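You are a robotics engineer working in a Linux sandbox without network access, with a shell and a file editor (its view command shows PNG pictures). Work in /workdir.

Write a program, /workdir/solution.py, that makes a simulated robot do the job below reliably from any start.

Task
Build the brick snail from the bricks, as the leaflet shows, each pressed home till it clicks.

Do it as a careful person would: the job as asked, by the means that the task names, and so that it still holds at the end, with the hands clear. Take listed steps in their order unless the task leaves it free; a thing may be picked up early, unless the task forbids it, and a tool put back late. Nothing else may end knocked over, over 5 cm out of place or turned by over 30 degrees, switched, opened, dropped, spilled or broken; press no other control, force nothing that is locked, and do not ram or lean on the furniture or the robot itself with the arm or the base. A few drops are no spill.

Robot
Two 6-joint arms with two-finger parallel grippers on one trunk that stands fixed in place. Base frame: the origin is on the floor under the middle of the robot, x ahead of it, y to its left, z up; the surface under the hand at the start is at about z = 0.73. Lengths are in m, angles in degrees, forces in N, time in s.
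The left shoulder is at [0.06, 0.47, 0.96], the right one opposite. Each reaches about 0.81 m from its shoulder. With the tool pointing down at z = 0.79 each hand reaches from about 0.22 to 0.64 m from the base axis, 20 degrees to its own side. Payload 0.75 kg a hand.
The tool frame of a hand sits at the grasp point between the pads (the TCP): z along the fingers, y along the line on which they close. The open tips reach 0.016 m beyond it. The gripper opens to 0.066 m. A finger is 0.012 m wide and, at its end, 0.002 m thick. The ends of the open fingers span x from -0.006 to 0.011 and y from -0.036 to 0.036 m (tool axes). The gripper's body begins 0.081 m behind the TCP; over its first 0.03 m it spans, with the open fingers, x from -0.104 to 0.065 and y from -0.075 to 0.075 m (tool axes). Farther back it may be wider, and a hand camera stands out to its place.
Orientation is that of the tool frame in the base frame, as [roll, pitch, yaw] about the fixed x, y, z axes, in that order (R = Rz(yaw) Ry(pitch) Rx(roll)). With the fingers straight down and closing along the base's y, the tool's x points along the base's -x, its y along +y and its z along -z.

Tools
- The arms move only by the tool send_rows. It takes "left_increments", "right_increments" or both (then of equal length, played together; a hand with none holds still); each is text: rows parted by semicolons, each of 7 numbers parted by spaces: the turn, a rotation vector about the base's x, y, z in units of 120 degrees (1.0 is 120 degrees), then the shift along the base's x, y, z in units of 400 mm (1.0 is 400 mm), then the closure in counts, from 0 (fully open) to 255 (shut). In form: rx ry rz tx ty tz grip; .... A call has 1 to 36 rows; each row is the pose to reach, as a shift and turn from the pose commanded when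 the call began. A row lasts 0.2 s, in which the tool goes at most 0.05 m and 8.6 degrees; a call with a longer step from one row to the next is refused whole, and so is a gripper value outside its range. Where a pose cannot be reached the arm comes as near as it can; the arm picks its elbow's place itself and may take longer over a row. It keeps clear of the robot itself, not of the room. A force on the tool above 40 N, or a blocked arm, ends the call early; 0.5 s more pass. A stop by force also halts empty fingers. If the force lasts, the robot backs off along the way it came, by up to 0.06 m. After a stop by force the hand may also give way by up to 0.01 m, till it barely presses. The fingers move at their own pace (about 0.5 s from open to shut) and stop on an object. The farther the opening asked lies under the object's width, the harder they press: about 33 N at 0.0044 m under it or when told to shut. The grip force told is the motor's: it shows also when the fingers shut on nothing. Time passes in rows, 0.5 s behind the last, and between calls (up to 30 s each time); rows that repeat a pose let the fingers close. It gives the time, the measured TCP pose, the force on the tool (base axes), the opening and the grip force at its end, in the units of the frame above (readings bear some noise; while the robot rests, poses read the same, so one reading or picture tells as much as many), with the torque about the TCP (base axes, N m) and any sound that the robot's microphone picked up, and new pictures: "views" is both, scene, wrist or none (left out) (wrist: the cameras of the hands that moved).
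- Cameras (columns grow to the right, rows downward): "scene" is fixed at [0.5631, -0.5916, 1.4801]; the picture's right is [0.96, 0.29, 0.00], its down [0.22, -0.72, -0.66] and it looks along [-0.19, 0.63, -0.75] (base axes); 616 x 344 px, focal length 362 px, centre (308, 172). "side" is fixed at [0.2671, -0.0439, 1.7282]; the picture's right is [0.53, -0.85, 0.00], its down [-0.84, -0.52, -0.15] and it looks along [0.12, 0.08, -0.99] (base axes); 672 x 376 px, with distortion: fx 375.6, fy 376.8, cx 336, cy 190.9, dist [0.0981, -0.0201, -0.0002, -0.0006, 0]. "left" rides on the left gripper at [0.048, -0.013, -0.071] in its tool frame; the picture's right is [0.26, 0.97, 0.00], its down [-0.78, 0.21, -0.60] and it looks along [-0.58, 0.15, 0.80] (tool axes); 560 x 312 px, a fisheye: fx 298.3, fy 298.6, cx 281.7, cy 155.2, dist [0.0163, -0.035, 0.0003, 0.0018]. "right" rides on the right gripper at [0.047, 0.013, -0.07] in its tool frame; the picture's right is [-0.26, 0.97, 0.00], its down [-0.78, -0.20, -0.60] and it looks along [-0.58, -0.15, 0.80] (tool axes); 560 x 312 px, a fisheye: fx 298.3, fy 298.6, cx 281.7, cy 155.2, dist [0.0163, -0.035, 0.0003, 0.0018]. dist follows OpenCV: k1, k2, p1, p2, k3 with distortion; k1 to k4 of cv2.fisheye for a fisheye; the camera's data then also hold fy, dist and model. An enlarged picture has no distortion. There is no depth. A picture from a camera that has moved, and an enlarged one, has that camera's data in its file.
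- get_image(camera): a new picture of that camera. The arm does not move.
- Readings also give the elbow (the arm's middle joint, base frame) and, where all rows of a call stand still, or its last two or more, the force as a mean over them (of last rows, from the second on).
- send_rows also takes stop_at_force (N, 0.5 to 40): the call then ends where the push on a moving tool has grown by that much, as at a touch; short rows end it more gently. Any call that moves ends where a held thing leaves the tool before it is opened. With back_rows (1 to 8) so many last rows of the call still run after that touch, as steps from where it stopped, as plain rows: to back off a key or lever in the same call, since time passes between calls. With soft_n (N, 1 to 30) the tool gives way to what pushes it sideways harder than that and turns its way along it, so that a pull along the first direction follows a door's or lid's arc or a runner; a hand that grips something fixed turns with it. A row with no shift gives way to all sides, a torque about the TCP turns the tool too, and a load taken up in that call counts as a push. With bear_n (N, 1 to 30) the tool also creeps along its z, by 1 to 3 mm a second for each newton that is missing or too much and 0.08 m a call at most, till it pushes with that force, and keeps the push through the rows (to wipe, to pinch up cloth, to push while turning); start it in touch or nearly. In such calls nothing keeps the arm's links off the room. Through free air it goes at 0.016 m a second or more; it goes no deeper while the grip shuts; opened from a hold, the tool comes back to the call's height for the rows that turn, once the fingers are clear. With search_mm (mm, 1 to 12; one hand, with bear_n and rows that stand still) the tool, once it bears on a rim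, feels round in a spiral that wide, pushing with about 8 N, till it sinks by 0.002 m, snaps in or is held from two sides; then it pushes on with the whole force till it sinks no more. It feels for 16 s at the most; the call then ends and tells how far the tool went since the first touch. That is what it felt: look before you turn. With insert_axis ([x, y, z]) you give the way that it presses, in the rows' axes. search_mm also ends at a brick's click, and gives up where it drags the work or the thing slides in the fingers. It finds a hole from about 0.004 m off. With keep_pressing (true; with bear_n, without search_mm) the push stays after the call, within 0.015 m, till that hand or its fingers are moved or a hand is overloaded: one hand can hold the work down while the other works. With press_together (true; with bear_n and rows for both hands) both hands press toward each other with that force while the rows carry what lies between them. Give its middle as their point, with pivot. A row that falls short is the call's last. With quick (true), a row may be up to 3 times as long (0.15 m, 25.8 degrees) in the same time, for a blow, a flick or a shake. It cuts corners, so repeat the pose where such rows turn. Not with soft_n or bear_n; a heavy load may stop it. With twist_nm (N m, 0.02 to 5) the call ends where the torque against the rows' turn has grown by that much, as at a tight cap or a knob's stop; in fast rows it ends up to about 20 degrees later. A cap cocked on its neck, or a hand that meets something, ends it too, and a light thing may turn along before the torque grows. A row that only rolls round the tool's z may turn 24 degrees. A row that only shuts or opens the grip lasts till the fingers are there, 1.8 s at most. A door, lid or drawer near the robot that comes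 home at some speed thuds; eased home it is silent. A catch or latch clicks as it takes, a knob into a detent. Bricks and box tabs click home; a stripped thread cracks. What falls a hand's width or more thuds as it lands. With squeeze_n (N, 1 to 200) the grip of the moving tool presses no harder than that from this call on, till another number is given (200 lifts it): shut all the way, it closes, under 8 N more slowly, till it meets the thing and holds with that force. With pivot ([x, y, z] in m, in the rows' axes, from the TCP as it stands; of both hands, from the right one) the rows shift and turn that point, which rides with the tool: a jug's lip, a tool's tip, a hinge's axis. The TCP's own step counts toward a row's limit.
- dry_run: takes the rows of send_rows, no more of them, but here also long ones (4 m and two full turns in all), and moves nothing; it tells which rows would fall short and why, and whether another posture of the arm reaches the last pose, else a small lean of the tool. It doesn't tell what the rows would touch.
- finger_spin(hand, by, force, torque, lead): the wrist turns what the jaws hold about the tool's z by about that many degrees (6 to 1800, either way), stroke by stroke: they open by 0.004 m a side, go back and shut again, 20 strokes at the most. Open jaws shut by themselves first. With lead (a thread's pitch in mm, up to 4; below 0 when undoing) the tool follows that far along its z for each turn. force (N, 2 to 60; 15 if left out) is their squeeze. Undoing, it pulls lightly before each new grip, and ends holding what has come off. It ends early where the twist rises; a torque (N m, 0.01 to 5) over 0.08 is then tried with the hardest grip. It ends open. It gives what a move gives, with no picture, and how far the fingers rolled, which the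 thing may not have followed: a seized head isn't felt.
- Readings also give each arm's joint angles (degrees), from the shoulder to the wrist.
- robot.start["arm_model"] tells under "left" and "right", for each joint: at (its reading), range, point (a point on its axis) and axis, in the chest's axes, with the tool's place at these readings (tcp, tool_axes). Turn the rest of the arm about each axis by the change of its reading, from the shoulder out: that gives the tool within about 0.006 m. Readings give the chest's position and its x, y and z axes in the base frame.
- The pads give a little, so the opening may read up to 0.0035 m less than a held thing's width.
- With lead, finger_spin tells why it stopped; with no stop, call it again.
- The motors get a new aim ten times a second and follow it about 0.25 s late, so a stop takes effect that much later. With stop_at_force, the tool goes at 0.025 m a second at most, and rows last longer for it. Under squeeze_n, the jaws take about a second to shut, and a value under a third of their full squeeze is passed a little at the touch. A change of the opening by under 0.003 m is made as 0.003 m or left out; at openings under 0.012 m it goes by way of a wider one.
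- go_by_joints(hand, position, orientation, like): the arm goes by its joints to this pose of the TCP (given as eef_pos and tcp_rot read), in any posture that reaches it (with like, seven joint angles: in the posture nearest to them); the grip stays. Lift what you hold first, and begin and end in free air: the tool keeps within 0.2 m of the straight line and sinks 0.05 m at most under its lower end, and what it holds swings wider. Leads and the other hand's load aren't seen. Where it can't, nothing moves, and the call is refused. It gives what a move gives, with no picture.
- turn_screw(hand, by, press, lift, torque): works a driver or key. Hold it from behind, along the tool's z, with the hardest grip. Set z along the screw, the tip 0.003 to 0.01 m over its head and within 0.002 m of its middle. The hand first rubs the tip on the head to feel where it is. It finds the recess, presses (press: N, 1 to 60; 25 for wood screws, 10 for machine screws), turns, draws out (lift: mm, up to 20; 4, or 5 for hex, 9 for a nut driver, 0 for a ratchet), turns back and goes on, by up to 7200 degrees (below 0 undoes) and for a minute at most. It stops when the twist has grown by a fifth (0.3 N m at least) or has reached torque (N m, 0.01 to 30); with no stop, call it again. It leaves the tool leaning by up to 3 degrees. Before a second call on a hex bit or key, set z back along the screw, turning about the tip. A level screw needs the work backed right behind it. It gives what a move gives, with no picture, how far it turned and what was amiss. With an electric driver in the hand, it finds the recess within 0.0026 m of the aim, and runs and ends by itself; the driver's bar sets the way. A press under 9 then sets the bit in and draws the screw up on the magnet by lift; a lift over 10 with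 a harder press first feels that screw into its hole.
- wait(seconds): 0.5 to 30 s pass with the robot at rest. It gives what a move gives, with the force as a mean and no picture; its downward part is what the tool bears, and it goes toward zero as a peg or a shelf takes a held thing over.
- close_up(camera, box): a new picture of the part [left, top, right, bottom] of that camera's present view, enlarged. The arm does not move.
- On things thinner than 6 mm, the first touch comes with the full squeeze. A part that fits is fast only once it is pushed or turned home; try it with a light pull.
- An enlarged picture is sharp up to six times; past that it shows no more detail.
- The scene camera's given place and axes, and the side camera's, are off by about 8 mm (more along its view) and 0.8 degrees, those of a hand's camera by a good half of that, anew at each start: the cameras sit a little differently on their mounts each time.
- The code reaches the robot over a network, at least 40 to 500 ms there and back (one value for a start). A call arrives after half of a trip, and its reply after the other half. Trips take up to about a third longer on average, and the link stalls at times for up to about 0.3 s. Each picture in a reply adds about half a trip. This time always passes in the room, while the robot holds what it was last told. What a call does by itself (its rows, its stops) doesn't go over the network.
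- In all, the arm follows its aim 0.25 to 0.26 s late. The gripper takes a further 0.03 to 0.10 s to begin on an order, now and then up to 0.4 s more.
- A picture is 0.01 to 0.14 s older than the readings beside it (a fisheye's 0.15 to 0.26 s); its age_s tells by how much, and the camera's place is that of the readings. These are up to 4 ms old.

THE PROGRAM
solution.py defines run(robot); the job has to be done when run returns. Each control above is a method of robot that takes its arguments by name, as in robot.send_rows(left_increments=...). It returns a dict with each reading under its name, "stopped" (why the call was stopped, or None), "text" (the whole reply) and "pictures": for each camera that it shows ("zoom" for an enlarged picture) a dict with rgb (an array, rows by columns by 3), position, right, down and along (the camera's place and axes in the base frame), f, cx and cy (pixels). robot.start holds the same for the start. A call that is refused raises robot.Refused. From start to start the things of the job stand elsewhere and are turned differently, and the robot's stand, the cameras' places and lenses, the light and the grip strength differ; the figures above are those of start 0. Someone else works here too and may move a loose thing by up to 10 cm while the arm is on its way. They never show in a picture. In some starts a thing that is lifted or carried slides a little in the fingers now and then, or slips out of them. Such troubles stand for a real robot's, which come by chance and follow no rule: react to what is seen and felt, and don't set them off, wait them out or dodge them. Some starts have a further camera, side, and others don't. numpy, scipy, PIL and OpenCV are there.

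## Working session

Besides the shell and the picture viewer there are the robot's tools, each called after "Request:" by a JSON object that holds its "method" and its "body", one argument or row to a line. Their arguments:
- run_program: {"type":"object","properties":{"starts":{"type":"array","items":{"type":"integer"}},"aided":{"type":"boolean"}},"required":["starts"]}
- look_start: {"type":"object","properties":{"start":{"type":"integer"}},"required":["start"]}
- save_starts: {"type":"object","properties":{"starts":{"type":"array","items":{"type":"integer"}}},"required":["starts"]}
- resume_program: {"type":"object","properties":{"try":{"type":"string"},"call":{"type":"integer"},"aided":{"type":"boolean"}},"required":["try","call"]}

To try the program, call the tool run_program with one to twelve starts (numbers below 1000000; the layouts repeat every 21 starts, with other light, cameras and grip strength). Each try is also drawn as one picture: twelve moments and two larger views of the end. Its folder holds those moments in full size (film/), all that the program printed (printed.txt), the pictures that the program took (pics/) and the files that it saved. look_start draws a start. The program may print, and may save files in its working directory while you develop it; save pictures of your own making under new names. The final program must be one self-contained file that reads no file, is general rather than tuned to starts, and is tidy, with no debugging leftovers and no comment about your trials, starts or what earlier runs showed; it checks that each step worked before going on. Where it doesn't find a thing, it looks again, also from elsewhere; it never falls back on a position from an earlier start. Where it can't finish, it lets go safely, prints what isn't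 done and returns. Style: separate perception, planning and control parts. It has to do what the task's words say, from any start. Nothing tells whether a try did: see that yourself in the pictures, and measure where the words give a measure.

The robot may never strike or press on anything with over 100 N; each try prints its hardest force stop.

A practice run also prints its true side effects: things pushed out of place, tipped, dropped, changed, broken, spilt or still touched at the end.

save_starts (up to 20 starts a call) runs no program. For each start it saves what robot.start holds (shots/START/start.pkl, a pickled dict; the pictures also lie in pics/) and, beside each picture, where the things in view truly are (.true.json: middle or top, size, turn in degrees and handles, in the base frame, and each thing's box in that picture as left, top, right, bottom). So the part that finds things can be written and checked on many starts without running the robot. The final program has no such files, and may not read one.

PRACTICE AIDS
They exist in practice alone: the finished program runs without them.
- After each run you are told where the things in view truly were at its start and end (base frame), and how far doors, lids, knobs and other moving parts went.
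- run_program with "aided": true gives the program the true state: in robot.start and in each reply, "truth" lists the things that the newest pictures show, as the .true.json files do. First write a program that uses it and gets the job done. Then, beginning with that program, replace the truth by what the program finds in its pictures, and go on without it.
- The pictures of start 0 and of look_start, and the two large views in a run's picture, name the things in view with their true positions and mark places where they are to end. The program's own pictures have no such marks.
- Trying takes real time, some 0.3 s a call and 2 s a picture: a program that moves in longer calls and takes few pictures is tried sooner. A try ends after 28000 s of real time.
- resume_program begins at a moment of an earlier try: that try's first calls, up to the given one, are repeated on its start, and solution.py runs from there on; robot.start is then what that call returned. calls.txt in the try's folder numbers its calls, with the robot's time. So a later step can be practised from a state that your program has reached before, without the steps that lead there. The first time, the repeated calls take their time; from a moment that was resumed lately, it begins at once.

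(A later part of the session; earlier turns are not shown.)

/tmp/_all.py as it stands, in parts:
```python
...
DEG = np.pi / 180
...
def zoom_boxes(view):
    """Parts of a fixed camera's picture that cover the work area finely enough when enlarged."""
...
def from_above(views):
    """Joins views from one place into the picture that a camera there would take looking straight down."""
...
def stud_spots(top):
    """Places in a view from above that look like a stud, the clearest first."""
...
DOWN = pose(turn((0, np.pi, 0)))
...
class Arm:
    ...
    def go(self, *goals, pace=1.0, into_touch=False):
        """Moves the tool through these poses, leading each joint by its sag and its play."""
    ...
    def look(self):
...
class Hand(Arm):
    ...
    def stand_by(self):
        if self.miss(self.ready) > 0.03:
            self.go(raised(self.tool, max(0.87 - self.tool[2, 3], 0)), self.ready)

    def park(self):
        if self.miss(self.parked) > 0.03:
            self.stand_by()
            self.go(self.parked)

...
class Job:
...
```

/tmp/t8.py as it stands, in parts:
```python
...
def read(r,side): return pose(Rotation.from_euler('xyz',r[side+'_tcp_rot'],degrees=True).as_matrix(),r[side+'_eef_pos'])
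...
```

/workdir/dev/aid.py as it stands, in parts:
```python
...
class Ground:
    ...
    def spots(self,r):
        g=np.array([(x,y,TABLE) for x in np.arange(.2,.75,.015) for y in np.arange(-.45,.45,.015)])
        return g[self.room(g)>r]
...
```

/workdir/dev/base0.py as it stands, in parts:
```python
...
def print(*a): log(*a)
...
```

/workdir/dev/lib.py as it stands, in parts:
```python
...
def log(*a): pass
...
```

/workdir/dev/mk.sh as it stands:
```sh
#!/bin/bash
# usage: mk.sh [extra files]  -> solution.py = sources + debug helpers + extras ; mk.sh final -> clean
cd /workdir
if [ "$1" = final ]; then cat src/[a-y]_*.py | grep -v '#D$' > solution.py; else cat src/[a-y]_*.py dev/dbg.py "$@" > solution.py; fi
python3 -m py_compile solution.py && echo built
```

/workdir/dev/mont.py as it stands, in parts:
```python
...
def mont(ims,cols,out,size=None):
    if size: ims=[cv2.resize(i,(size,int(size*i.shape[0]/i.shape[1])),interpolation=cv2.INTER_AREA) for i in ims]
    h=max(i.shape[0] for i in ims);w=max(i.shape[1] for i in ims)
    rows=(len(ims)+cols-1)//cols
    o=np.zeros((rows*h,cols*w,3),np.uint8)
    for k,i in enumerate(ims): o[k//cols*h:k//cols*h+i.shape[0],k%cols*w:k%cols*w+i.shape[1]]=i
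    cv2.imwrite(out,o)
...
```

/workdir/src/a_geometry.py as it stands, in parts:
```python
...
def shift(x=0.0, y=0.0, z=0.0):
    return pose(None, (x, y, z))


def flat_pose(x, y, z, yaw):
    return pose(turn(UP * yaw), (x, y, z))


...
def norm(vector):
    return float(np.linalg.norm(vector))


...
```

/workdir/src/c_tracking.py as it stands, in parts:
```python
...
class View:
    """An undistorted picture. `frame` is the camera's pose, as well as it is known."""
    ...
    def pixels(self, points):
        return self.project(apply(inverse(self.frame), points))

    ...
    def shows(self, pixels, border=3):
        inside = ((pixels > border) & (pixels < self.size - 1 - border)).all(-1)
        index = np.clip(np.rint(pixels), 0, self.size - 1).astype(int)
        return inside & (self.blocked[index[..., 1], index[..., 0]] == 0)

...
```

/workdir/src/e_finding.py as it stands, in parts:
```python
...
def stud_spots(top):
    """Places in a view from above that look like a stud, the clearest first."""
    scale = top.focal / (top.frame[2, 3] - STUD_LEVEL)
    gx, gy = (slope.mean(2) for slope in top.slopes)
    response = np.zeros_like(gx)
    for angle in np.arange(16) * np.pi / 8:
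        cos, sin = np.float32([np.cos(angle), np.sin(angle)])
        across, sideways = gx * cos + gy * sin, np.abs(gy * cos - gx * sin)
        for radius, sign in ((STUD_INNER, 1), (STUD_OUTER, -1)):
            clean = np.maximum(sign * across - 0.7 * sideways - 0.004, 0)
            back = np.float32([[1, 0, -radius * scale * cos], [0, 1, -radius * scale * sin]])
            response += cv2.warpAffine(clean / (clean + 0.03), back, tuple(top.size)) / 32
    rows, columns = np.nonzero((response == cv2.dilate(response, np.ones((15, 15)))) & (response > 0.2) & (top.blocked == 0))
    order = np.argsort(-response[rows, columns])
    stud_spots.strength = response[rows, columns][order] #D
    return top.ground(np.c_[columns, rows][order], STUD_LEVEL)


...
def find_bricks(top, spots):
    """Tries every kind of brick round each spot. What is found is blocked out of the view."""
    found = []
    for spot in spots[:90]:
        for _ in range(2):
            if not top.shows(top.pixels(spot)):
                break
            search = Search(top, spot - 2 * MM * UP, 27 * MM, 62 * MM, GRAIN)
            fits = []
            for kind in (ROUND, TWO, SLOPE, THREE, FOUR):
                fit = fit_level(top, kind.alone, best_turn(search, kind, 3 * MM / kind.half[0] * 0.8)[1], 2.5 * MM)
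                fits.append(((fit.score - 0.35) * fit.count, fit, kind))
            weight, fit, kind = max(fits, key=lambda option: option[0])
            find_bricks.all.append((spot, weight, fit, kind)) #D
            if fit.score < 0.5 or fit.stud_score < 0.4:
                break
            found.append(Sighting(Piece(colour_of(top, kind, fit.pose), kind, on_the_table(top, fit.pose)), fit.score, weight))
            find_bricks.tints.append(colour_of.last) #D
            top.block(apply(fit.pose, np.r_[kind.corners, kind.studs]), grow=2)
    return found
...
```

```bash
cd /workdir && cat src/k_job.py dev/aid.py dev/dbg.py dev/t_det.py dev/lib.py dev/simplan.py dev/lg.sh dev/stat.py dev/e_r3.py
```

```text
# ======================================================================================
# Control: the job.
# ======================================================================================

class Unfinished(Exception):
    """The job cannot go on."""


class Job:
    def __init__(self, robot):
        self.robot = robot
        self.hands = [Hand(robot, side) for side in ("left", "right")]
        self.chains = [hand.chain for hand in self.hands]
        self.layout = self.builder = None

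    def use(self, chain):
        """Takes the other arm out of the way and returns the hand of this one, ready for work."""
        hand, other = sorted(self.hands, key=lambda hand: hand.chain is not chain)
        if other.miss(other.parked) > 0.03:
            other.stand_by()
        if hand.miss(hand.parked) < 0.03:
            hand.stand_by()
        if not hand.has_bearings:
            hand.take_bearings()
        return hand

    def look_over(self):
        for hand in self.hands:
            hand.park()
        self.layout = survey(self.robot, self.layout)
        for hand in self.hands:
            hand.layout = self.layout

    def relay(self, piece, keep_off=()):
        """Moves a brick to a free spot where the building arm can take it."""
        plan = plan_relay(self.chains, self.builder, self.layout, piece, keep_off)
        if not plan:
            raise Setback(f"the {piece} cannot be taken where it lies")
        chain, grasp = plan
        hand = self.use(chain)
        log('RELAY', piece, piece.pose[:2, 3], hand.side, '%.2f' % grasp.cost, grasp.opening, 'lean', grasp.tool[:2, 2]) #D
        hand.pick_up(piece, grasp)
        _, target = best_put_down(chain, self.builder, self.layout, piece, inverse(hand.held), hand.opening + 10 * MM, keep_off)
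        if target is None:
            raise Setback(f"there is no free spot for the {piece}")
        log('  to', target[:2, 3]) #D
        hand.put_down(target)

    def prepare_site(self):
        """Sees to it that one arm reaches all places that are still empty."""
        layout = self.layout
        for _ in range(3):
            if self.builder and farthest_seat(self.builder, layout.plate.pose, layout.missing()) < SEAT_REACH + 0.01:
                return
            site = plan_site(self.chains, layout)
            if not site:
                raise Unfinished("the plate cannot be brought within reach")
            self.builder, layout.plate.pose, goal = site
            log('SITE', self.builder.shoulder, fmt(difference(goal, layout.plate.pose))) #D
            if goal is not layout.plate.pose:
                for piece in in_the_way(layout, goal):
                    self.relay(piece, sweep(layout.plate.pose, goal))
                self.use(self.builder).slide_plate(goal)

    def fetch(self, place):
        """Gets a brick for this place into the building hand."""
        layout = self.layout
        for _ in range(3):
            pieces = [piece for piece in layout.loose if piece.matches(place)]
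            if not pieces:
                raise Setback(f"no loose {place} is to be seen")
            options = [(building_grasp(self.builder, layout, piece, place), piece) for piece in pieces]
            grasp, piece = min(options, key=lambda option: option[0].cost if option[0] else np.inf)
            if grasp:
                hand = self.use(self.builder)
                log('PICK', piece, piece.pose[:2, 3], '%.2f' % grasp.cost, grasp.opening) #D
                hand.pick_up(piece, grasp)
                return hand
            self.relay(piece)
        raise Setback(f"the {place} cannot be brought within reach")

    def add(self, place):
        self.prepare_site()
        hand = self.fetch(place)
        hand.set_brick(place)
        self.layout.built.append(place)
        self.make_fast(hand, place)

    def make_fast(self, hand, place):
        """Presses from above until the brick has clicked, and again on the head if that has come loose."""
        clicked = False
        for _ in range(4):
            clicked = clicked or "click" in hand.sounds
            if "pop" in hand.sounds:
                hand.press_from_above(HEAD)
                log('  MEND', hand.sounds) #D
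            rise, = hand.inspect([place])
            if clicked and rise < HOME:
                return
            hand.press_from_above(place)
            log('  TOP', hand.sounds) #D

    def recover(self):
        """Frees the hands without dropping anything, and looks the table over."""
        for hand in self.hands:
            if hand.load and hand.opening > 8 * MM and hand.load.kind is not PLATE:
                hand.go(raised(hand.tool, 15 * MM), pace=0.4)
                _, target = best_put_down(hand.chain, self.builder, self.layout, hand.load, inverse(hand.held), hand.opening + 10 * MM)
                hand.put_down(target)
            elif hand.load:
                hand.let_go()
        self.look_over()

    def build(self):
        self.look_over()
        for place in LEAFLET:
            log('=====', place); checkpoint(self) #D
            for _ in range(3):
                try:
                    self.add(place)
                    break
                except Setback as trouble:
                    log('SETBACK', trouble) #D
                    self.recover()
            else:
                raise Unfinished(f"the {place} could not be set")
        hand = self.use(self.builder)
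        hand.press_from_above(HEAD, 18)
        log('FINAL', hand.sounds) #D


def run(robot):
    job = Job(robot)
    try:
        job.build()
    except (Unfinished, Setback) as trouble:
        print("Not finished:", trouble)
    for hand in job.hands:
        hand.stand_by()


def kind_of(name):
    if 'plate' in name: return PLATE
    if 'sloped' in name: return SLOPE
    if 'round' in name: return ROUND
    for k,v in (('by-two',TWO),('by-three',THREE),('by-four',FOUR)):
        if k in name: return v
def true_pose(t):
    return flat_pose(t['centre'][0],t['centre'][1],t['foot_top_z'][0],t['yaw']*DEG)
class Ground:
    def __init__(self,T):
        pts=np.array([t['centre'][:2] for t in T if kind_of(t['name'])])
        self.eq=ConvexHull(pts).equations
        self.tall=[Column(flat_pose(t['centre'][0]+.04,t['centre'][1],0,0),np.array([.075,.075]),.81) for t in T if 'sticker' in t['name']]
    def room(self,p): return .035-(p[...,:2]@self.eq[:,:2].T+self.eq[:,2]).max(-1)
    def spots(self,r):
        g=np.array([(x,y,TABLE) for x in np.arange(.2,.75,.015) for y in np.arange(-.45,.45,.015)])
        return g[self.room(g)>r]
def layout_from(T,old=None):
    P=true_pose([t for t in T if 'plate' in t['name']][0]);P[2,3]=TABLE
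    if old is not None: P=min((P@t for t in PLATE.twins()),key=lambda p:abs(wrap(yaw_of(p)-yaw_of(old.plate.pose))))
    L=old or Layout(Ground(T),None);L.plate=Piece('green',PLATE,P)
    L.loose=[Piece(t['name'].split()[0],kind_of(t['name']),levelled(true_pose(t))) for t in T if kind_of(t['name']) not in(None,PLATE) and t['foot_top_z'][0]<.733 and t.get('tilt',0)<10]
    return L
def survey(robot,old):
    T=robot.get_image(camera='side')['truth']
    if old: log('TRUTH',[(t['name'],t['centre'],t.get('tilt')) for t in T])
    return layout_from(T,old)
_run=run if 'run' in globals() else None
def run(robot):
    _run(robot)
    for cam in('side','scene'):
        log('END',[(t['name'],t['centre'],t.get('tilt')) for t in robot.get_image(camera=cam)['truth'] if t.get('tilt')])


import pickle, builtins, time
np.set_printoptions(precision=3,suppress=True,linewidth=220)
LOG=open('log.txt','w')
def log(*a): builtins.print(*a,file=LOG,flush=True)
def fmt(d): return '[%6.1f %6.1f %6.1f |%5.1f %5.1f %5.1f]'%(*(d[:3]/MM),*(d[3:]/DEG))
def draw(view,bodies,frame,img=None,col=(0,255,255),screens=()):
    if img is None: img=np.ascontiguousarray(view.rgb[...,::-1]).copy()
    e=edges_in_sight(view,bodies,frame,screens)
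    for p in view.project(apply(frame,e.point)):
        cv2.circle(img,tuple(np.rint(p*16).astype(int)),10,col,-1,cv2.LINE_AA,4)
    return img
N=[0]
def save(img,tag):
    N[0]+=1;cv2.imwrite('v%03d_%s.jpg'%(N[0],tag),img);log('      pic',N[0],tag)
def checkpoint(job):
    r=job.robot;state=dict(builder=job.chains.index(job.builder) if job.builder else None,
        hands=[{k:v for k,v in h.__dict__.items() if k in('bias','doubt','closure','aim','looked_from','mount','has_bearings')} for h in job.hands],gives=[(h.give.terms,h.give.doubt) for h in job.hands],
        plate=job.layout.plate.pose,loose=[(p.colour,KINDS_.index(p.kind),p.pose) for p in job.layout.loose],built=[LEAFLET.index(b) for b in job.layout.built])
    t=max(h.reply['time'] for h in job.hands);pickle.dump(state,open('ck_%06.1f.pkl'%t,'wb'));log('  checkpoint',t,*[h.give.terms[:,1] for h in job.hands],*[h.give.terms[:,0]/DEG for h in job.hands])
KINDS_=[TWO,THREE,FOUR,SLOPE,ROUND,PLATE]
def restore(robot,start_no,path):
    now=robot.start
    class R:
        start=pickle.load(open(f'/workdir/shots/{start_no%21}/start.pkl','rb'))
    job=Job(R);job.robot=robot;state=pickle.load(open(path,'rb'))
    for k,(h,d) in enumerate(zip(job.hands,state['hands'])):
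        d.pop('trim',None);h.__dict__.update(d);h.robot=robot;h._note(now)
        if 'gives' in state: h.give.terms,h.give.doubt=state['gives'][k]
    job.builder=None if state['builder'] is None else job.chains[state['builder']]
    L=survey(robot,None);L.plate.pose=state['plate'];L.built=[LEAFLET[k] for k in state['built']]
    L.loose=[Piece(c,KINDS_[k],p) for c,k,p in state['loose']];job.layout=L
    for h in job.hands: h.layout=L
    return job
exec(open('/workdir/dev/lib.py').read())
ims=[];R=[]
for s in map(int,sys.argv[1].split(',')):
    d=pickle.load(open(f'/workdir/runs/014_start{s}/log.pkl','rb'))
    T=[t for t in d['truth'] if kind_of(t['name'])]
    for cam in sys.argv[2].split(','):
        t0=time.time();top=from_above([View(p) for c,p in d['fixed'] if c==cam]);spots=stud_spots(top);t1=time.time()
        img=np.ascontiguousarray(top.rgb[...,::-1]).copy()
        for p,w in zip(top.pixels(spots),stud_spots.strength): cv2.circle(img,tuple(np.rint(p).astype(int)),2,(255,0,255) if w>.3 else (255,255,0),-1)
        P=find_plate(top,spots,PLATE.alone);t2=time.time()
        if P is not None: top.block(apply(inverse(top.frame)@P,np.r_[PLATE.corners,PLATE.studs]),grow=2)
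        left=top.shows(top.pixels(spots)).sum()
        find_bricks.all.clear();find_bricks.tints.clear();F=find_bricks(top,spots);t3=time.time()
        tp=true_pose([t for t in T if 'plate' in t['name']][0]);off=(P[:2,3]-tp[:2,3]) if P is not None else np.zeros(2)
        miss=[];used=set();sc=[];errs=[]
        for t in T:
            k=kind_of(t['name'])
            if k is PLATE: continue
            tp=true_pose(t);m=[i for i,f in enumerate(F) if norm(f.piece.pose[:2,3]-off-tp[:2,3])<.02]
            if not m: miss.append(t['name']);continue
            f=F[m[0]];used.add(m[0]);sc.append(f.score);errs.append(norm(f.piece.pose[:2,3]-tp[:2,3]))
            R.append((s,cam,t['name'],*find_bricks.tints[m[0]]))
            if f.piece.kind is not k or f.piece.colour!=t['name'].split()[0] or (k.symmetry and abs(wrap(yaw_of(f.piece.pose)-yaw_of(tp),k.symmetry))>4*DEG): miss.append('WRONG %s as %s'%(t['name'],f.piece))
        print(s,cam,'spots',len(spots),left,'tested',len(find_bricks.all),'plate',off/MM,'maxerr %.0f'%(max(errs)/MM),'min score %.2f'%min(sc),'miss',miss,'extra',[(str(f.piece),round(f.score,2),round(f.weight)) for i,f in enumerate(F) if i not in used],'t %.1f %.1f %.1f'%(t1-t0,t2-t1,t3-t2),flush=True)
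        top.blocked[:]=0
        for f in F: draw(top,f.piece.kind.alone,inverse(top.frame)@f.piece.pose,img)
        ims.append(img)
cv2.imwrite('/tmp/a.png',ims[0]);pickle.dump(R,open('/tmp/tints_%s.pkl'%sys.argv[2],'wb'))
import glob,sys,pickle,json,time,os
src=''.join(open(f).read() for f in sorted(glob.glob('/workdir/src/[a-y]_*.py')))
open('/tmp/_all.py','w').write(src)
exec(compile(src,'/tmp/_all.py','exec'))
sys.path.insert(0,'/workdir')
from dev.mont import mont
np.set_printoptions(precision=3,suppress=True,linewidth=200)
def log(*a): pass
def save(*a): pass
def kind_of(name):
    if 'plate' in name: return PLATE
    if 'sloped' in name: return SLOPE
    if 'round' in name: return ROUND
    for k,v in (('by-two',TWO),('by-three',THREE),('by-four',FOUR)):
        if k in name: return v
def true_pose(t):
    return flat_pose(t['centre'][0],t['centre'][1],t['foot_top_z'][0],t['yaw']*DEG)
def draw(view,bodies,frame,img=None,col=(0,255,255),screens=(),k=1):
    if img is None: img=cv2.resize(np.ascontiguousarray(view.rgb[...,::-1]),None,fx=k,fy=k,interpolation=cv2.INTER_CUBIC)
    e=edges_in_sight(view,bodies,frame,screens)
    for p in view.project(apply(frame,e.point)):
        p=(p+.5)*k-.5
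        cv2.circle(img,tuple(np.rint(p*16).astype(int)),14,col,-1,cv2.LINE_AA,4)
    return img
def fmt(d): return '[%6.1f %6.1f %6.1f | %5.1f %5.1f %5.1f]'%(*(d[:3]/MM),*(d[3:]/DEG))
from dev.plot import plot
BGR=dict(yellow=(0,190,240),red=(0,0,220),white=(200,200,200),blue=(220,60,0),black=(0,0,0),green=(60,160,40))
def draw_layout(L,title='',k=450,extra=()):
    im=np.full((int(.7*k),int(1.1*k),3),255,np.uint8)
    P=lambda p:np.rint(np.stack([(.58-p[...,1])*k,(.82-p[...,0])*k],-1)).astype(np.int32)
    g=np.array([(x,y,TABLE) for x in np.arange(.12,.82,.01) for y in np.arange(-.52,.58,.01)])
    for p in P(g[L.ground.room(g)>0]): cv2.circle(im,tuple(p),3,(225,240,245),-1)
    for y in(.47,-.47):
        for r in(.57,.70): cv2.circle(im,tuple(P(np.array([.06,y]))),int(r*k),(180,180,180),1)
    def box(c,col,th=-1):
        q=P(apply(c.pose,box_corners((*-c.half,0),(*c.half,0))))
        cv2.drawContours(im,[cv2.convexHull(q)],-1,col,th)
    for c in L.ground.tall: box(c,(90,90,90),1)
    for p in [L.plate]+L.loose: box(column_of(p.kind,p.pose),BGR[p.colour])
    for b in L.built: box(column_of(b.kind,L.plate.pose@b.pose),BGR[b.colour])
    for c in extra: box(c,(255,0,255),1)
    cv2.putText(im,title,(5,15),0,.5,(0,0,0));return im
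def load_pic(path):
    d=json.load(open(path[:-4]+'.json'));d['rgb']=cv2.imread(path)[...,::-1];return d
def nominal_mount(s,side):
    d=pickle.load(open(f'/workdir/shots/{s}/start.pkl','rb'))
    tool=pose(Rotation.from_euler('xyz',d[side+'_tcp_rot'],degrees=True).as_matrix(),d[side+'_eef_pos'])
    return inverse(tool)@View(d['pictures'][side]).frame
def draw_fingers(v,mount,opening,img=None,col=(0,255,255)):
    if img is None: img=np.ascontiguousarray(v.rgb[...,::-1]).copy()
    for p in v.project(finger_outline(v,mount,opening)[0]): cv2.circle(img,tuple(np.rint(p*16).astype(int)),16,col,-1,cv2.LINE_AA,4)
    return img
exec(open("/workdir/dev/lib.py").read());exec(open('/workdir/dev/aid.py').read())
ALL=pickle.load(open('/workdir/dev/layouts.pkl','rb'));d=pickle.load(open('/workdir/shots/0/start.pkl','rb'))
C=[Chain(d['arm_model'][s],shift(0,0,.96)) for s in('left','right')]
for s in map(int,sys.argv[1:]) if len(sys.argv)>1 else range(20):
    t0=time.time();L=layout_from(ALL[s]);site=plan_site(C,L);out=[]
    if not site: print(s,'NO SITE');continue
    b,L.plate.pose,goal=site;out.append('%s %s'%('LR'[C.index(b)],fmt(difference(goal,L.plate.pose))))
    def relay(p,keep=()):
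        plan=plan_relay(C,b,L,p,keep)
        if not plan: out.append('FAIL-'+str(p));return False
        c,g=plan;cost,tg=best_put_down(c,b,L,p,g.tool,g.opening,keep);p.pose=tg;out.append('%s%.1f/%.1f'%('LR'[C.index(c)],g.cost,cost));return True
    if goal is not L.plate.pose:
        for p in in_the_way(L,goal): relay(p,sweep(L.plate.pose,goal))
        out.append('plate%d'%len(grasps(b,L,L.plate)));L.plate.pose=goal
    for place in LEAFLET:
        for k in range(3):
            o=[(building_grasp(b,L,p,place),p) for p in L.loose if p.matches(place)]
            g,p=min(o,key=lambda o:o[0].cost if o[0] else 1e9)
            if g or not relay(p): break
        out.append('(%.1f)'%g.cost if g else 'NONE');L.loose.remove(p);L.built.append(place)
    print(s,' '.join(out),'%.0fs'%(time.time()-t0),flush=True)
#!/bin/bash
# lg.sh run_folder [from-pattern] : compact log
grep -v "joints allow\|TRUTH\|checkpoint" /workdir/runs/$1/log.txt | sed 's/  */ /g' | cut -c1-${W:-150}
import re,sys,glob,numpy as np
rows=[]
for f in sorted(sum([glob.glob(f'/workdir/runs/{p}*/log.txt') for p in sys.argv[1:]],[])):
    L=open(f).read().splitlines();name=None
    for i,l in enumerate(L):
        if l.startswith('====='): name=l[6:]
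        if 'REL' in l and 'RELAY' not in l and not any('push' in x for x in L[max(0,i-5):i] if 'push 0' not in x):
            v=[float(x) for x in re.findall(r'-?\d+\.\d',l)]
            nxt=L[i+1:i+9];pushed='push' in nxt[0] or 'SOUND' in nxt[0]
            pre='SOUND' in L[i-1]
            k=next((j for j,x in enumerate(nxt) if ' go ' in x),9)
            click=any('click' in x for x in nxt[:k]) or pre
            rows.append((f.split('/')[-2],name,v,pushed,click,pre))
import itertools
print(len(rows))
for r in sorted([r for r in rows if r[3] and 'round' not in r[1]],key=lambda r:np.hypot(*r[2][:2])):
    print('%-12s %-18s off %.1f z %.1f'%(r[0],r[1],np.hypot(*r[2][:2]),r[2][2]),r[2],'CLICK' if r[4] else '--','early' if r[5] else '')
o=np.array([np.hypot(*r[2][:2]) for r in rows]);print(np.histogram(o,[0,.5,.75,1,1.25,1.5,2,3,9])[0])
z=np.array([r[2][2] for r in rows if not r[3] and 'round' not in r[1]]);print('rest z',np.percentile(z,[0,5,25,50,75,95]))
def tr(robot): 
    T=robot.get_image(camera='side')['truth'];log('   TRUE',[(t['name'][:18],t['centre'],t.get('tilt')) for t in T if t['centre'][2]>.76 and 'stick' not in t['name'] and ('yellow' in t['name'] or 'black' in t['name'])])
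def run(robot):
    job=restore(robot,13,'/workdir/runs/022_start13/ck_0741.4.pkl');layout=job.layout
    for place in LEAFLET[12:]:
        job.add(place);tr(robot)
    h=job.use(job.builder);log(h.inspect(LEAFLET));h.press_from_above(HEAD);log(h.inspect(LEAFLET));tr(robot)
```

```bash
cd /workdir && python3 - <<'E'
import re
p='src/e_finding.py';s=open(p).read()
s=s.replace("(response > 0.2)","(response > 0.27)")
s=s.replace("for spot in spots[:90]:","for spot in spots[top.shows(top.pixels(spots))][:150]:")
open(p,'w').write(s)
E
(python3 dev/t_det.py 0,1,2,7,9,13,16,17 side > /tmp/o1.txt &  python3 dev/t_det.py 0,1,2,7,9,13,16,17 scene > /tmp/o2.txt; wait); cat /tmp/o1.txt /tmp/o2.txt
```

```text
0 side spots 229 157 tested 101 plate [-2.855 -0.714] maxerr 5 min score 0.63 miss [] extra [] t 0.5 0.4 20.2
1 side spots 198 126 tested 75 plate [-3.356  3.368] maxerr 6 min score 0.65 miss [] extra [] t 0.4 0.4 15.8
2 side spots 225 153 tested 101 plate [-0.57  -0.593] maxerr 2 min score 0.60 miss [] extra [] t 0.5 0.4 21.5
7 side spots 198 126 tested 81 plate [-14.283   7.147] maxerr 18 min score 0.66 miss ['red two-by-three brick'] extra [] t 0.5 0.4 17.4
9 side spots 223 151 tested 99 plate [-8.494 -5.371] maxerr 12 min score 0.58 miss [] extra [] t 0.5 0.4 21.0
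13 side spots 237 163 tested 101 plate [-4.413  3.339] maxerr 8 min score 0.62 miss ['black round brick'] extra [] t 0.5 0.4 20.7
16 side spots 201 129 tested 84 plate [-3.963 -4.841] maxerr 8 min score 0.52 miss ['yellow two-by-two brick'] extra [] t 0.5 0.4 16.4
17 side spots 249 177 tested 102 plate [1.681 6.92 ] maxerr 8 min score 0.67 miss [] extra [] t 0.4 0.4 19.6
0 scene spots 243 241 tested 99 plate [0. 0.] maxerr 18 min score 0.61 miss [] extra [] t 0.5 1.2 20.2
1 scene spots 247 157 tested 82 plate [ 12.247 -15.513] maxerr 22 min score 0.64 miss [] extra [] t 0.4 0.4 17.1
2 scene spots 304 161 tested 70 plate [10.062 27.467] maxerr 39 min score 0.54 miss [] extra [('black round', np.float64(0.61), 7)] t 0.4 0.4 15.0
7 scene spots 215 130 tested 58 plate [1.806 0.993] maxerr 16 min score 0.60 miss [] extra [] t 0.4 0.5 12.6
9 scene spots 255 183 tested 100 plate [-6.86  -4.355] maxerr 10 min score 0.64 miss [] extra [] t 0.5 0.4 21.9
13 scene spots 244 171 tested 98 plate [ -2.515 -24.921] maxerr 39 min score 0.53 miss [] extra [] t 0.5 0.4 20.3
16 scene spots 261 182 tested 87 plate [-9.947 -6.124] maxerr 16 min score 0.59 miss [] extra [] t 0.4 0.4 17.4
17 scene spots 137 137 tested 111 plate [0. 0.] maxerr 11 min score 0.59 miss ['yellow two-by-four brick', 'white two-by-three brick', 'blue two-by-four brick', 'white two-by-two brick'] extra [] t 0.4 1.2 21.5
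```

```bash
cd /workdir && cat > dev/t_miss.py <<'E'
exec(open('/workdir/dev/lib.py').read())
ims=[]
for s,cam,name in [(7,'side','red two-by-three'),(13,'side','black round'),(16,'side','yellow two-by-two'),(2,'scene','black round')]:
    d=pickle.load(open(f'/workdir/runs/014_start{s}/log.pkl','rb'))
    top=from_above([View(p) for c,p in d['fixed'] if c==cam]);spots=stud_spots(top)
    img=np.ascontiguousarray(top.rgb[...,::-1]).copy()
    for t in d['truth']:
        if name in t['name']:
            u,v=np.rint(top.pixels(np.array(t['centre']))).astype(int)
            near=np.linalg.norm(spots[:,:2]-t['centre'][:2],axis=1)<.04
            print(s,t['name'],t['centre'],stud_spots.strength[near])
            c=np.pad(img,((70,70),(70,70),(0,0)))[v:v+140,u:u+140];ims.append(cv2.resize(c,None,fx=2.5,fy=2.5,interpolation=cv2.INTER_CUBIC))
cv2.imwrite('/tmp/a.png',mont(ims,3))
E
cat dev/mont.py; python3 dev/t_miss.py; python3 - <<'E'
import pickle,numpy as np
np.set_printoptions(precision=2,suppress=True,linewidth=200)
R=pickle.load(open('/tmp/tints_side.pkl','rb'))+pickle.load(open('/tmp/tints_scene.pkl','rb'))
for c in('white','black','yellow','red','blue'):
    a=np.array([np.r_[r[3],r[4]] for r in R if r[2].startswith(c)])
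    print(c,len(a),a.mean(0),a.min(0),a.max(0))
E
```

```text
import sys,cv2,numpy as np
def mont(ims,cols,out,size=None):
    if size: ims=[cv2.resize(i,(size,int(size*i.shape[0]/i.shape[1])),interpolation=cv2.INTER_AREA) for i in ims]
    h=max(i.shape[0] for i in ims);w=max(i.shape[1] for i in ims)
    rows=(len(ims)+cols-1)//cols
    o=np.zeros((rows*h,cols*w,3),np.uint8)
    for k,i in enumerate(ims): o[k//cols*h:k//cols*h+i.shape[0],k%cols*w:k%cols*w+i.shape[1]]=i
    cv2.imwrite(out,o)
if __name__=='__main__':
    mont([cv2.imread(f) for f in sys.argv[4:]],int(sys.argv[2]),sys.argv[1],int(sys.argv[3]))
7 red two-by-three brick [0.32, 0.434, 0.742] [0.31  0.31  0.299 0.295 0.294 0.291]
13 black round brick [0.55, 0.13, 0.742] [0.518]
13 black round brick [0.307, 0.11, 0.742] [0.319]
16 yellow two-by-two sloped brick [0.455, -0.189, 0.742] [0.684 0.578]
16 yellow two-by-two brick [0.331, 0.185, 0.742] [0.418 0.414 0.411 0.38 ]
2 black round brick [0.49, 0.216, 0.742] [0.49  0.359]
2 black round brick [0.542, -0.096, 0.742] [0.584 0.582 0.569 0.56  0.552 0.538 0.536 0.536 0.531 0.528 0.526 0.526 0.524 0.395 0.392 0.384 0.38  0.377 0.377 0.375 0.369 0.354 0.35  0.349 0.347 0.345 0.339 0.319 0.312]
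white 46 [ 0.06  0.01 -0.07  5.12] [ 0.01 -0.01 -0.15  4.88] [ 0.13  0.04 -0.01  5.57]
black 31 [ 0.1   0.03 -0.13  3.84] [ 0.05  0.   -0.21  3.58] [ 0.17  0.06 -0.07  4.54]
yellow 78 [ 0.7   0.33 -1.03  4.72] [ 0.44  0.12 -1.62  4.41] [ 0.99  0.64 -0.56  5.32]
red 47 [ 0.83 -0.36 -0.48  3.98] [ 0.63 -0.46 -0.6   3.66] [ 1.01 -0.25 -0.34  4.64]
blue 15 [-0.45 -0.06  0.52  4.26] [-0.57 -0.09  0.36  4.04] [-0.29 -0.02  0.63  4.72]Traceback (most recent call last):
  File "/workdir/dev/t_miss.py", line 13, in <module>
    cv2.imwrite('/tmp/a.png',mont(ims,3))
                             ~~~~^^^^^^^
TypeError: mont() missing 1 required positional argument: 'out'
```

View /tmp/a.png

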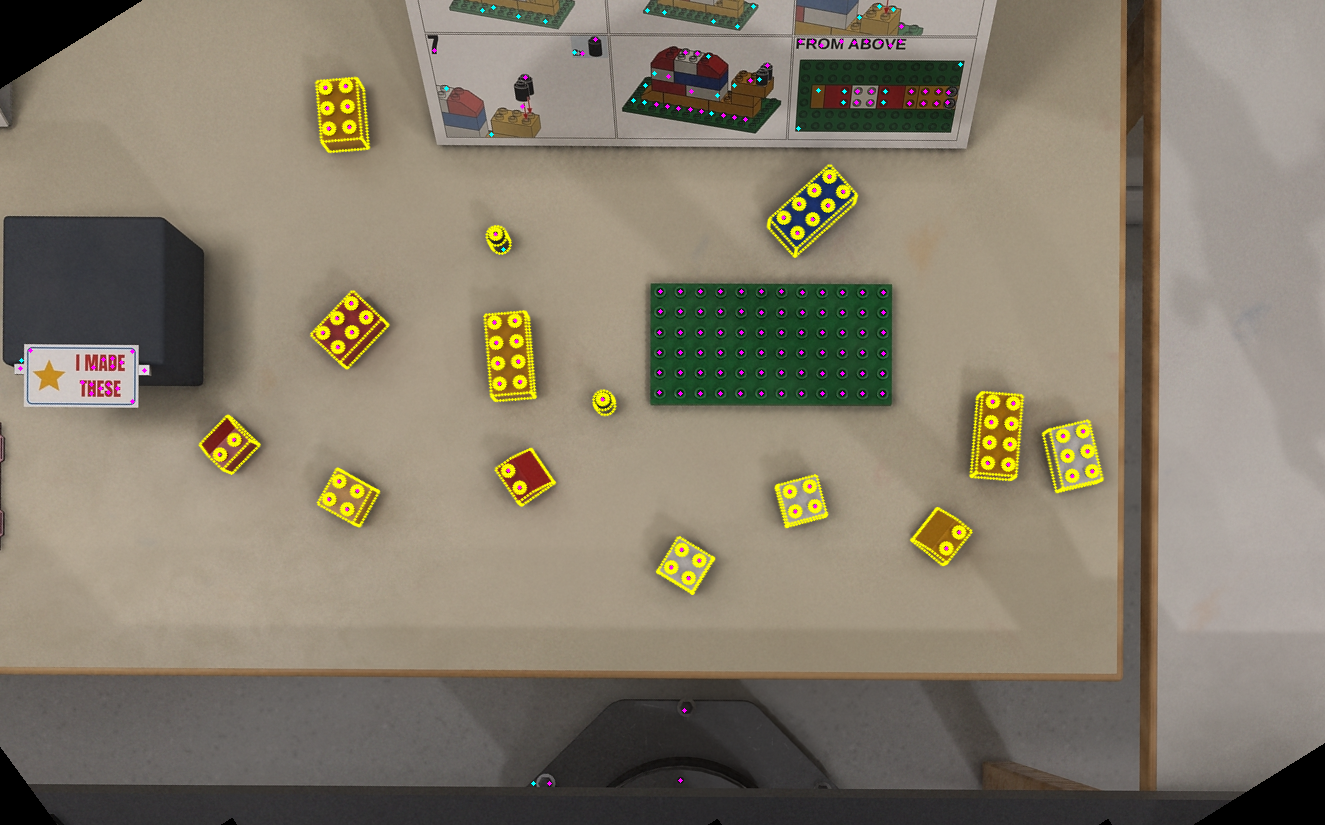

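```bash
cd /workdir && sed -i "s#cv2.imwrite('/tmp/a.png',mont(ims,3))#mont(ims,3,'/tmp/a.png')#" dev/t_miss.py && python3 dev/t_miss.py >/dev/null
```

```text
(no output)
```

View /tmp/a.png

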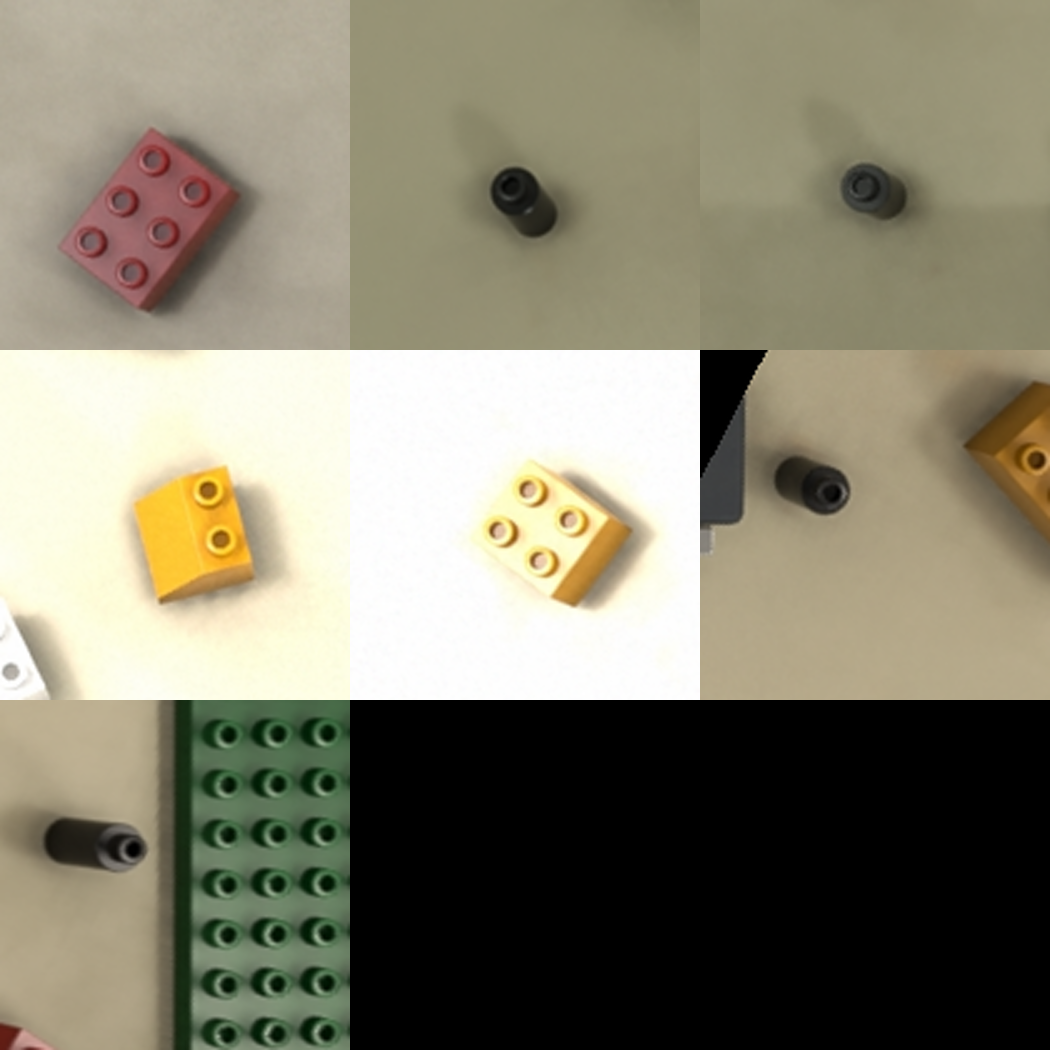

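```bash
cd /workdir && cat > dev/e_tiles.py <<'E'
def small(p): return {k:(v if k!='rgb' else cv2.imencode('.png',np.ascontiguousarray(v))[1]) for k,v in p.items()}
def run(robot):
    job=Job(robot);out=dict(fixed=[],wrist=[])
    for h in job.hands: h.park()
    out['truth']=robot.get_image(camera='side')['truth']
    for cam in('side','scene'):
        boxes=zoom_boxes(View(robot.start['pictures'][cam]));print(cam,len(boxes))
        for b in boxes: out['fixed'].append((cam,small(robot.close_up(camera=cam,box=b)['pictures']['zoom'])))
    for h in job.hands:
        o=np.sign(h.chain.shoulder[1]);h.stand_by()
        for b,r in((5,.33),(-45,.33)):
            h.go(flat_pose(*h.chain.shoulder[:2],0.99,b*DEG*o)@shift(r)@DOWN);v=h.look()
            out['wrist'].append(dict(rgb=cv2.imencode('.png',v.rgb)[1],frame=v.frame,f=v.focal,centre=v.centre,blocked=cv2.imencode('.png',v.blocked)[1]))
        h.park()
    pickle.dump(out,open('log.pkl','wb'))
E
dev/mk.sh dev/e_tiles.py; python3 - <<'E'
exec(open('/workdir/dev/lib.py').read())
for s in (0,3,7,22):
    d=pickle.load(open(f'/workdir/shots/{s}/start.pkl','rb'))
    for c in('side','scene'): print(s,c,zoom_boxes(View(d['pictures'][c])))
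E
```

```text
built
0 side [[203, 0, 367, 92], [166, 45, 343, 143], [333, 45, 509, 143], [139, 127, 315, 225], [306, 127, 482, 225], [474, 127, 650, 225], [216, 215, 417, 327], [407, 216, 585, 316], [375, 272, 561, 376]]
0 scene [[247, 63, 376, 135], [238, 78, 372, 153], [364, 78, 498, 153], [189, 144, 353, 235], [343, 144, 507, 235], [131, 225, 322, 331], [311, 225, 503, 331], [120, 227, 331, 344], [324, 222, 542, 344]]
3 side [[163, 52, 326, 144], [157, 69, 330, 166], [320, 69, 494, 166], [151, 89, 321, 184], [312, 89, 481, 184], [475, 89, 644, 184], [129, 174, 318, 280], [273, 174, 465, 281], [454, 174, 637, 277], [280, 267, 470, 373], [461, 267, 651, 373]]
3 scene [[203, 97, 335, 171], [200, 101, 336, 177], [328, 101, 463, 177], [166, 168, 330, 260], [179, 168, 343, 260], [335, 168, 499, 260], [129, 234, 327, 344], [315, 234, 512, 344]]
7 side [[270, 26, 420, 110], [412, 26, 562, 110], [170, 101, 335, 194], [327, 101, 492, 194], [483, 101, 648, 194], [186, 184, 377, 291], [367, 185, 534, 278], [506, 185, 672, 278], [214, 267, 409, 376], [398, 267, 592, 376]]
7 scene [[125, 89, 286, 180], [277, 89, 438, 180], [130, 168, 340, 285], [327, 168, 537, 285], [148, 203, 401, 344], [363, 203, 616, 344]]
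22 side [[165, 0, 337, 96], [328, 0, 499, 96], [182, 86, 380, 197], [370, 86, 563, 194], [213, 183, 430, 304], [419, 183, 636, 304], [247, 253, 467, 376], [452, 253, 672, 376]]
22 scene [[165, 44, 296, 117], [151, 51, 285, 126], [280, 51, 413, 126], [117, 117, 276, 206], [266, 117, 425, 206], [162, 154, 326, 246], [318, 154, 481, 246], [192, 203, 359, 296], [350, 203, 517, 296], [231, 231, 397, 324], [387, 231, 554, 324], [247, 231, 450, 344], [432, 241, 616, 344]]
```

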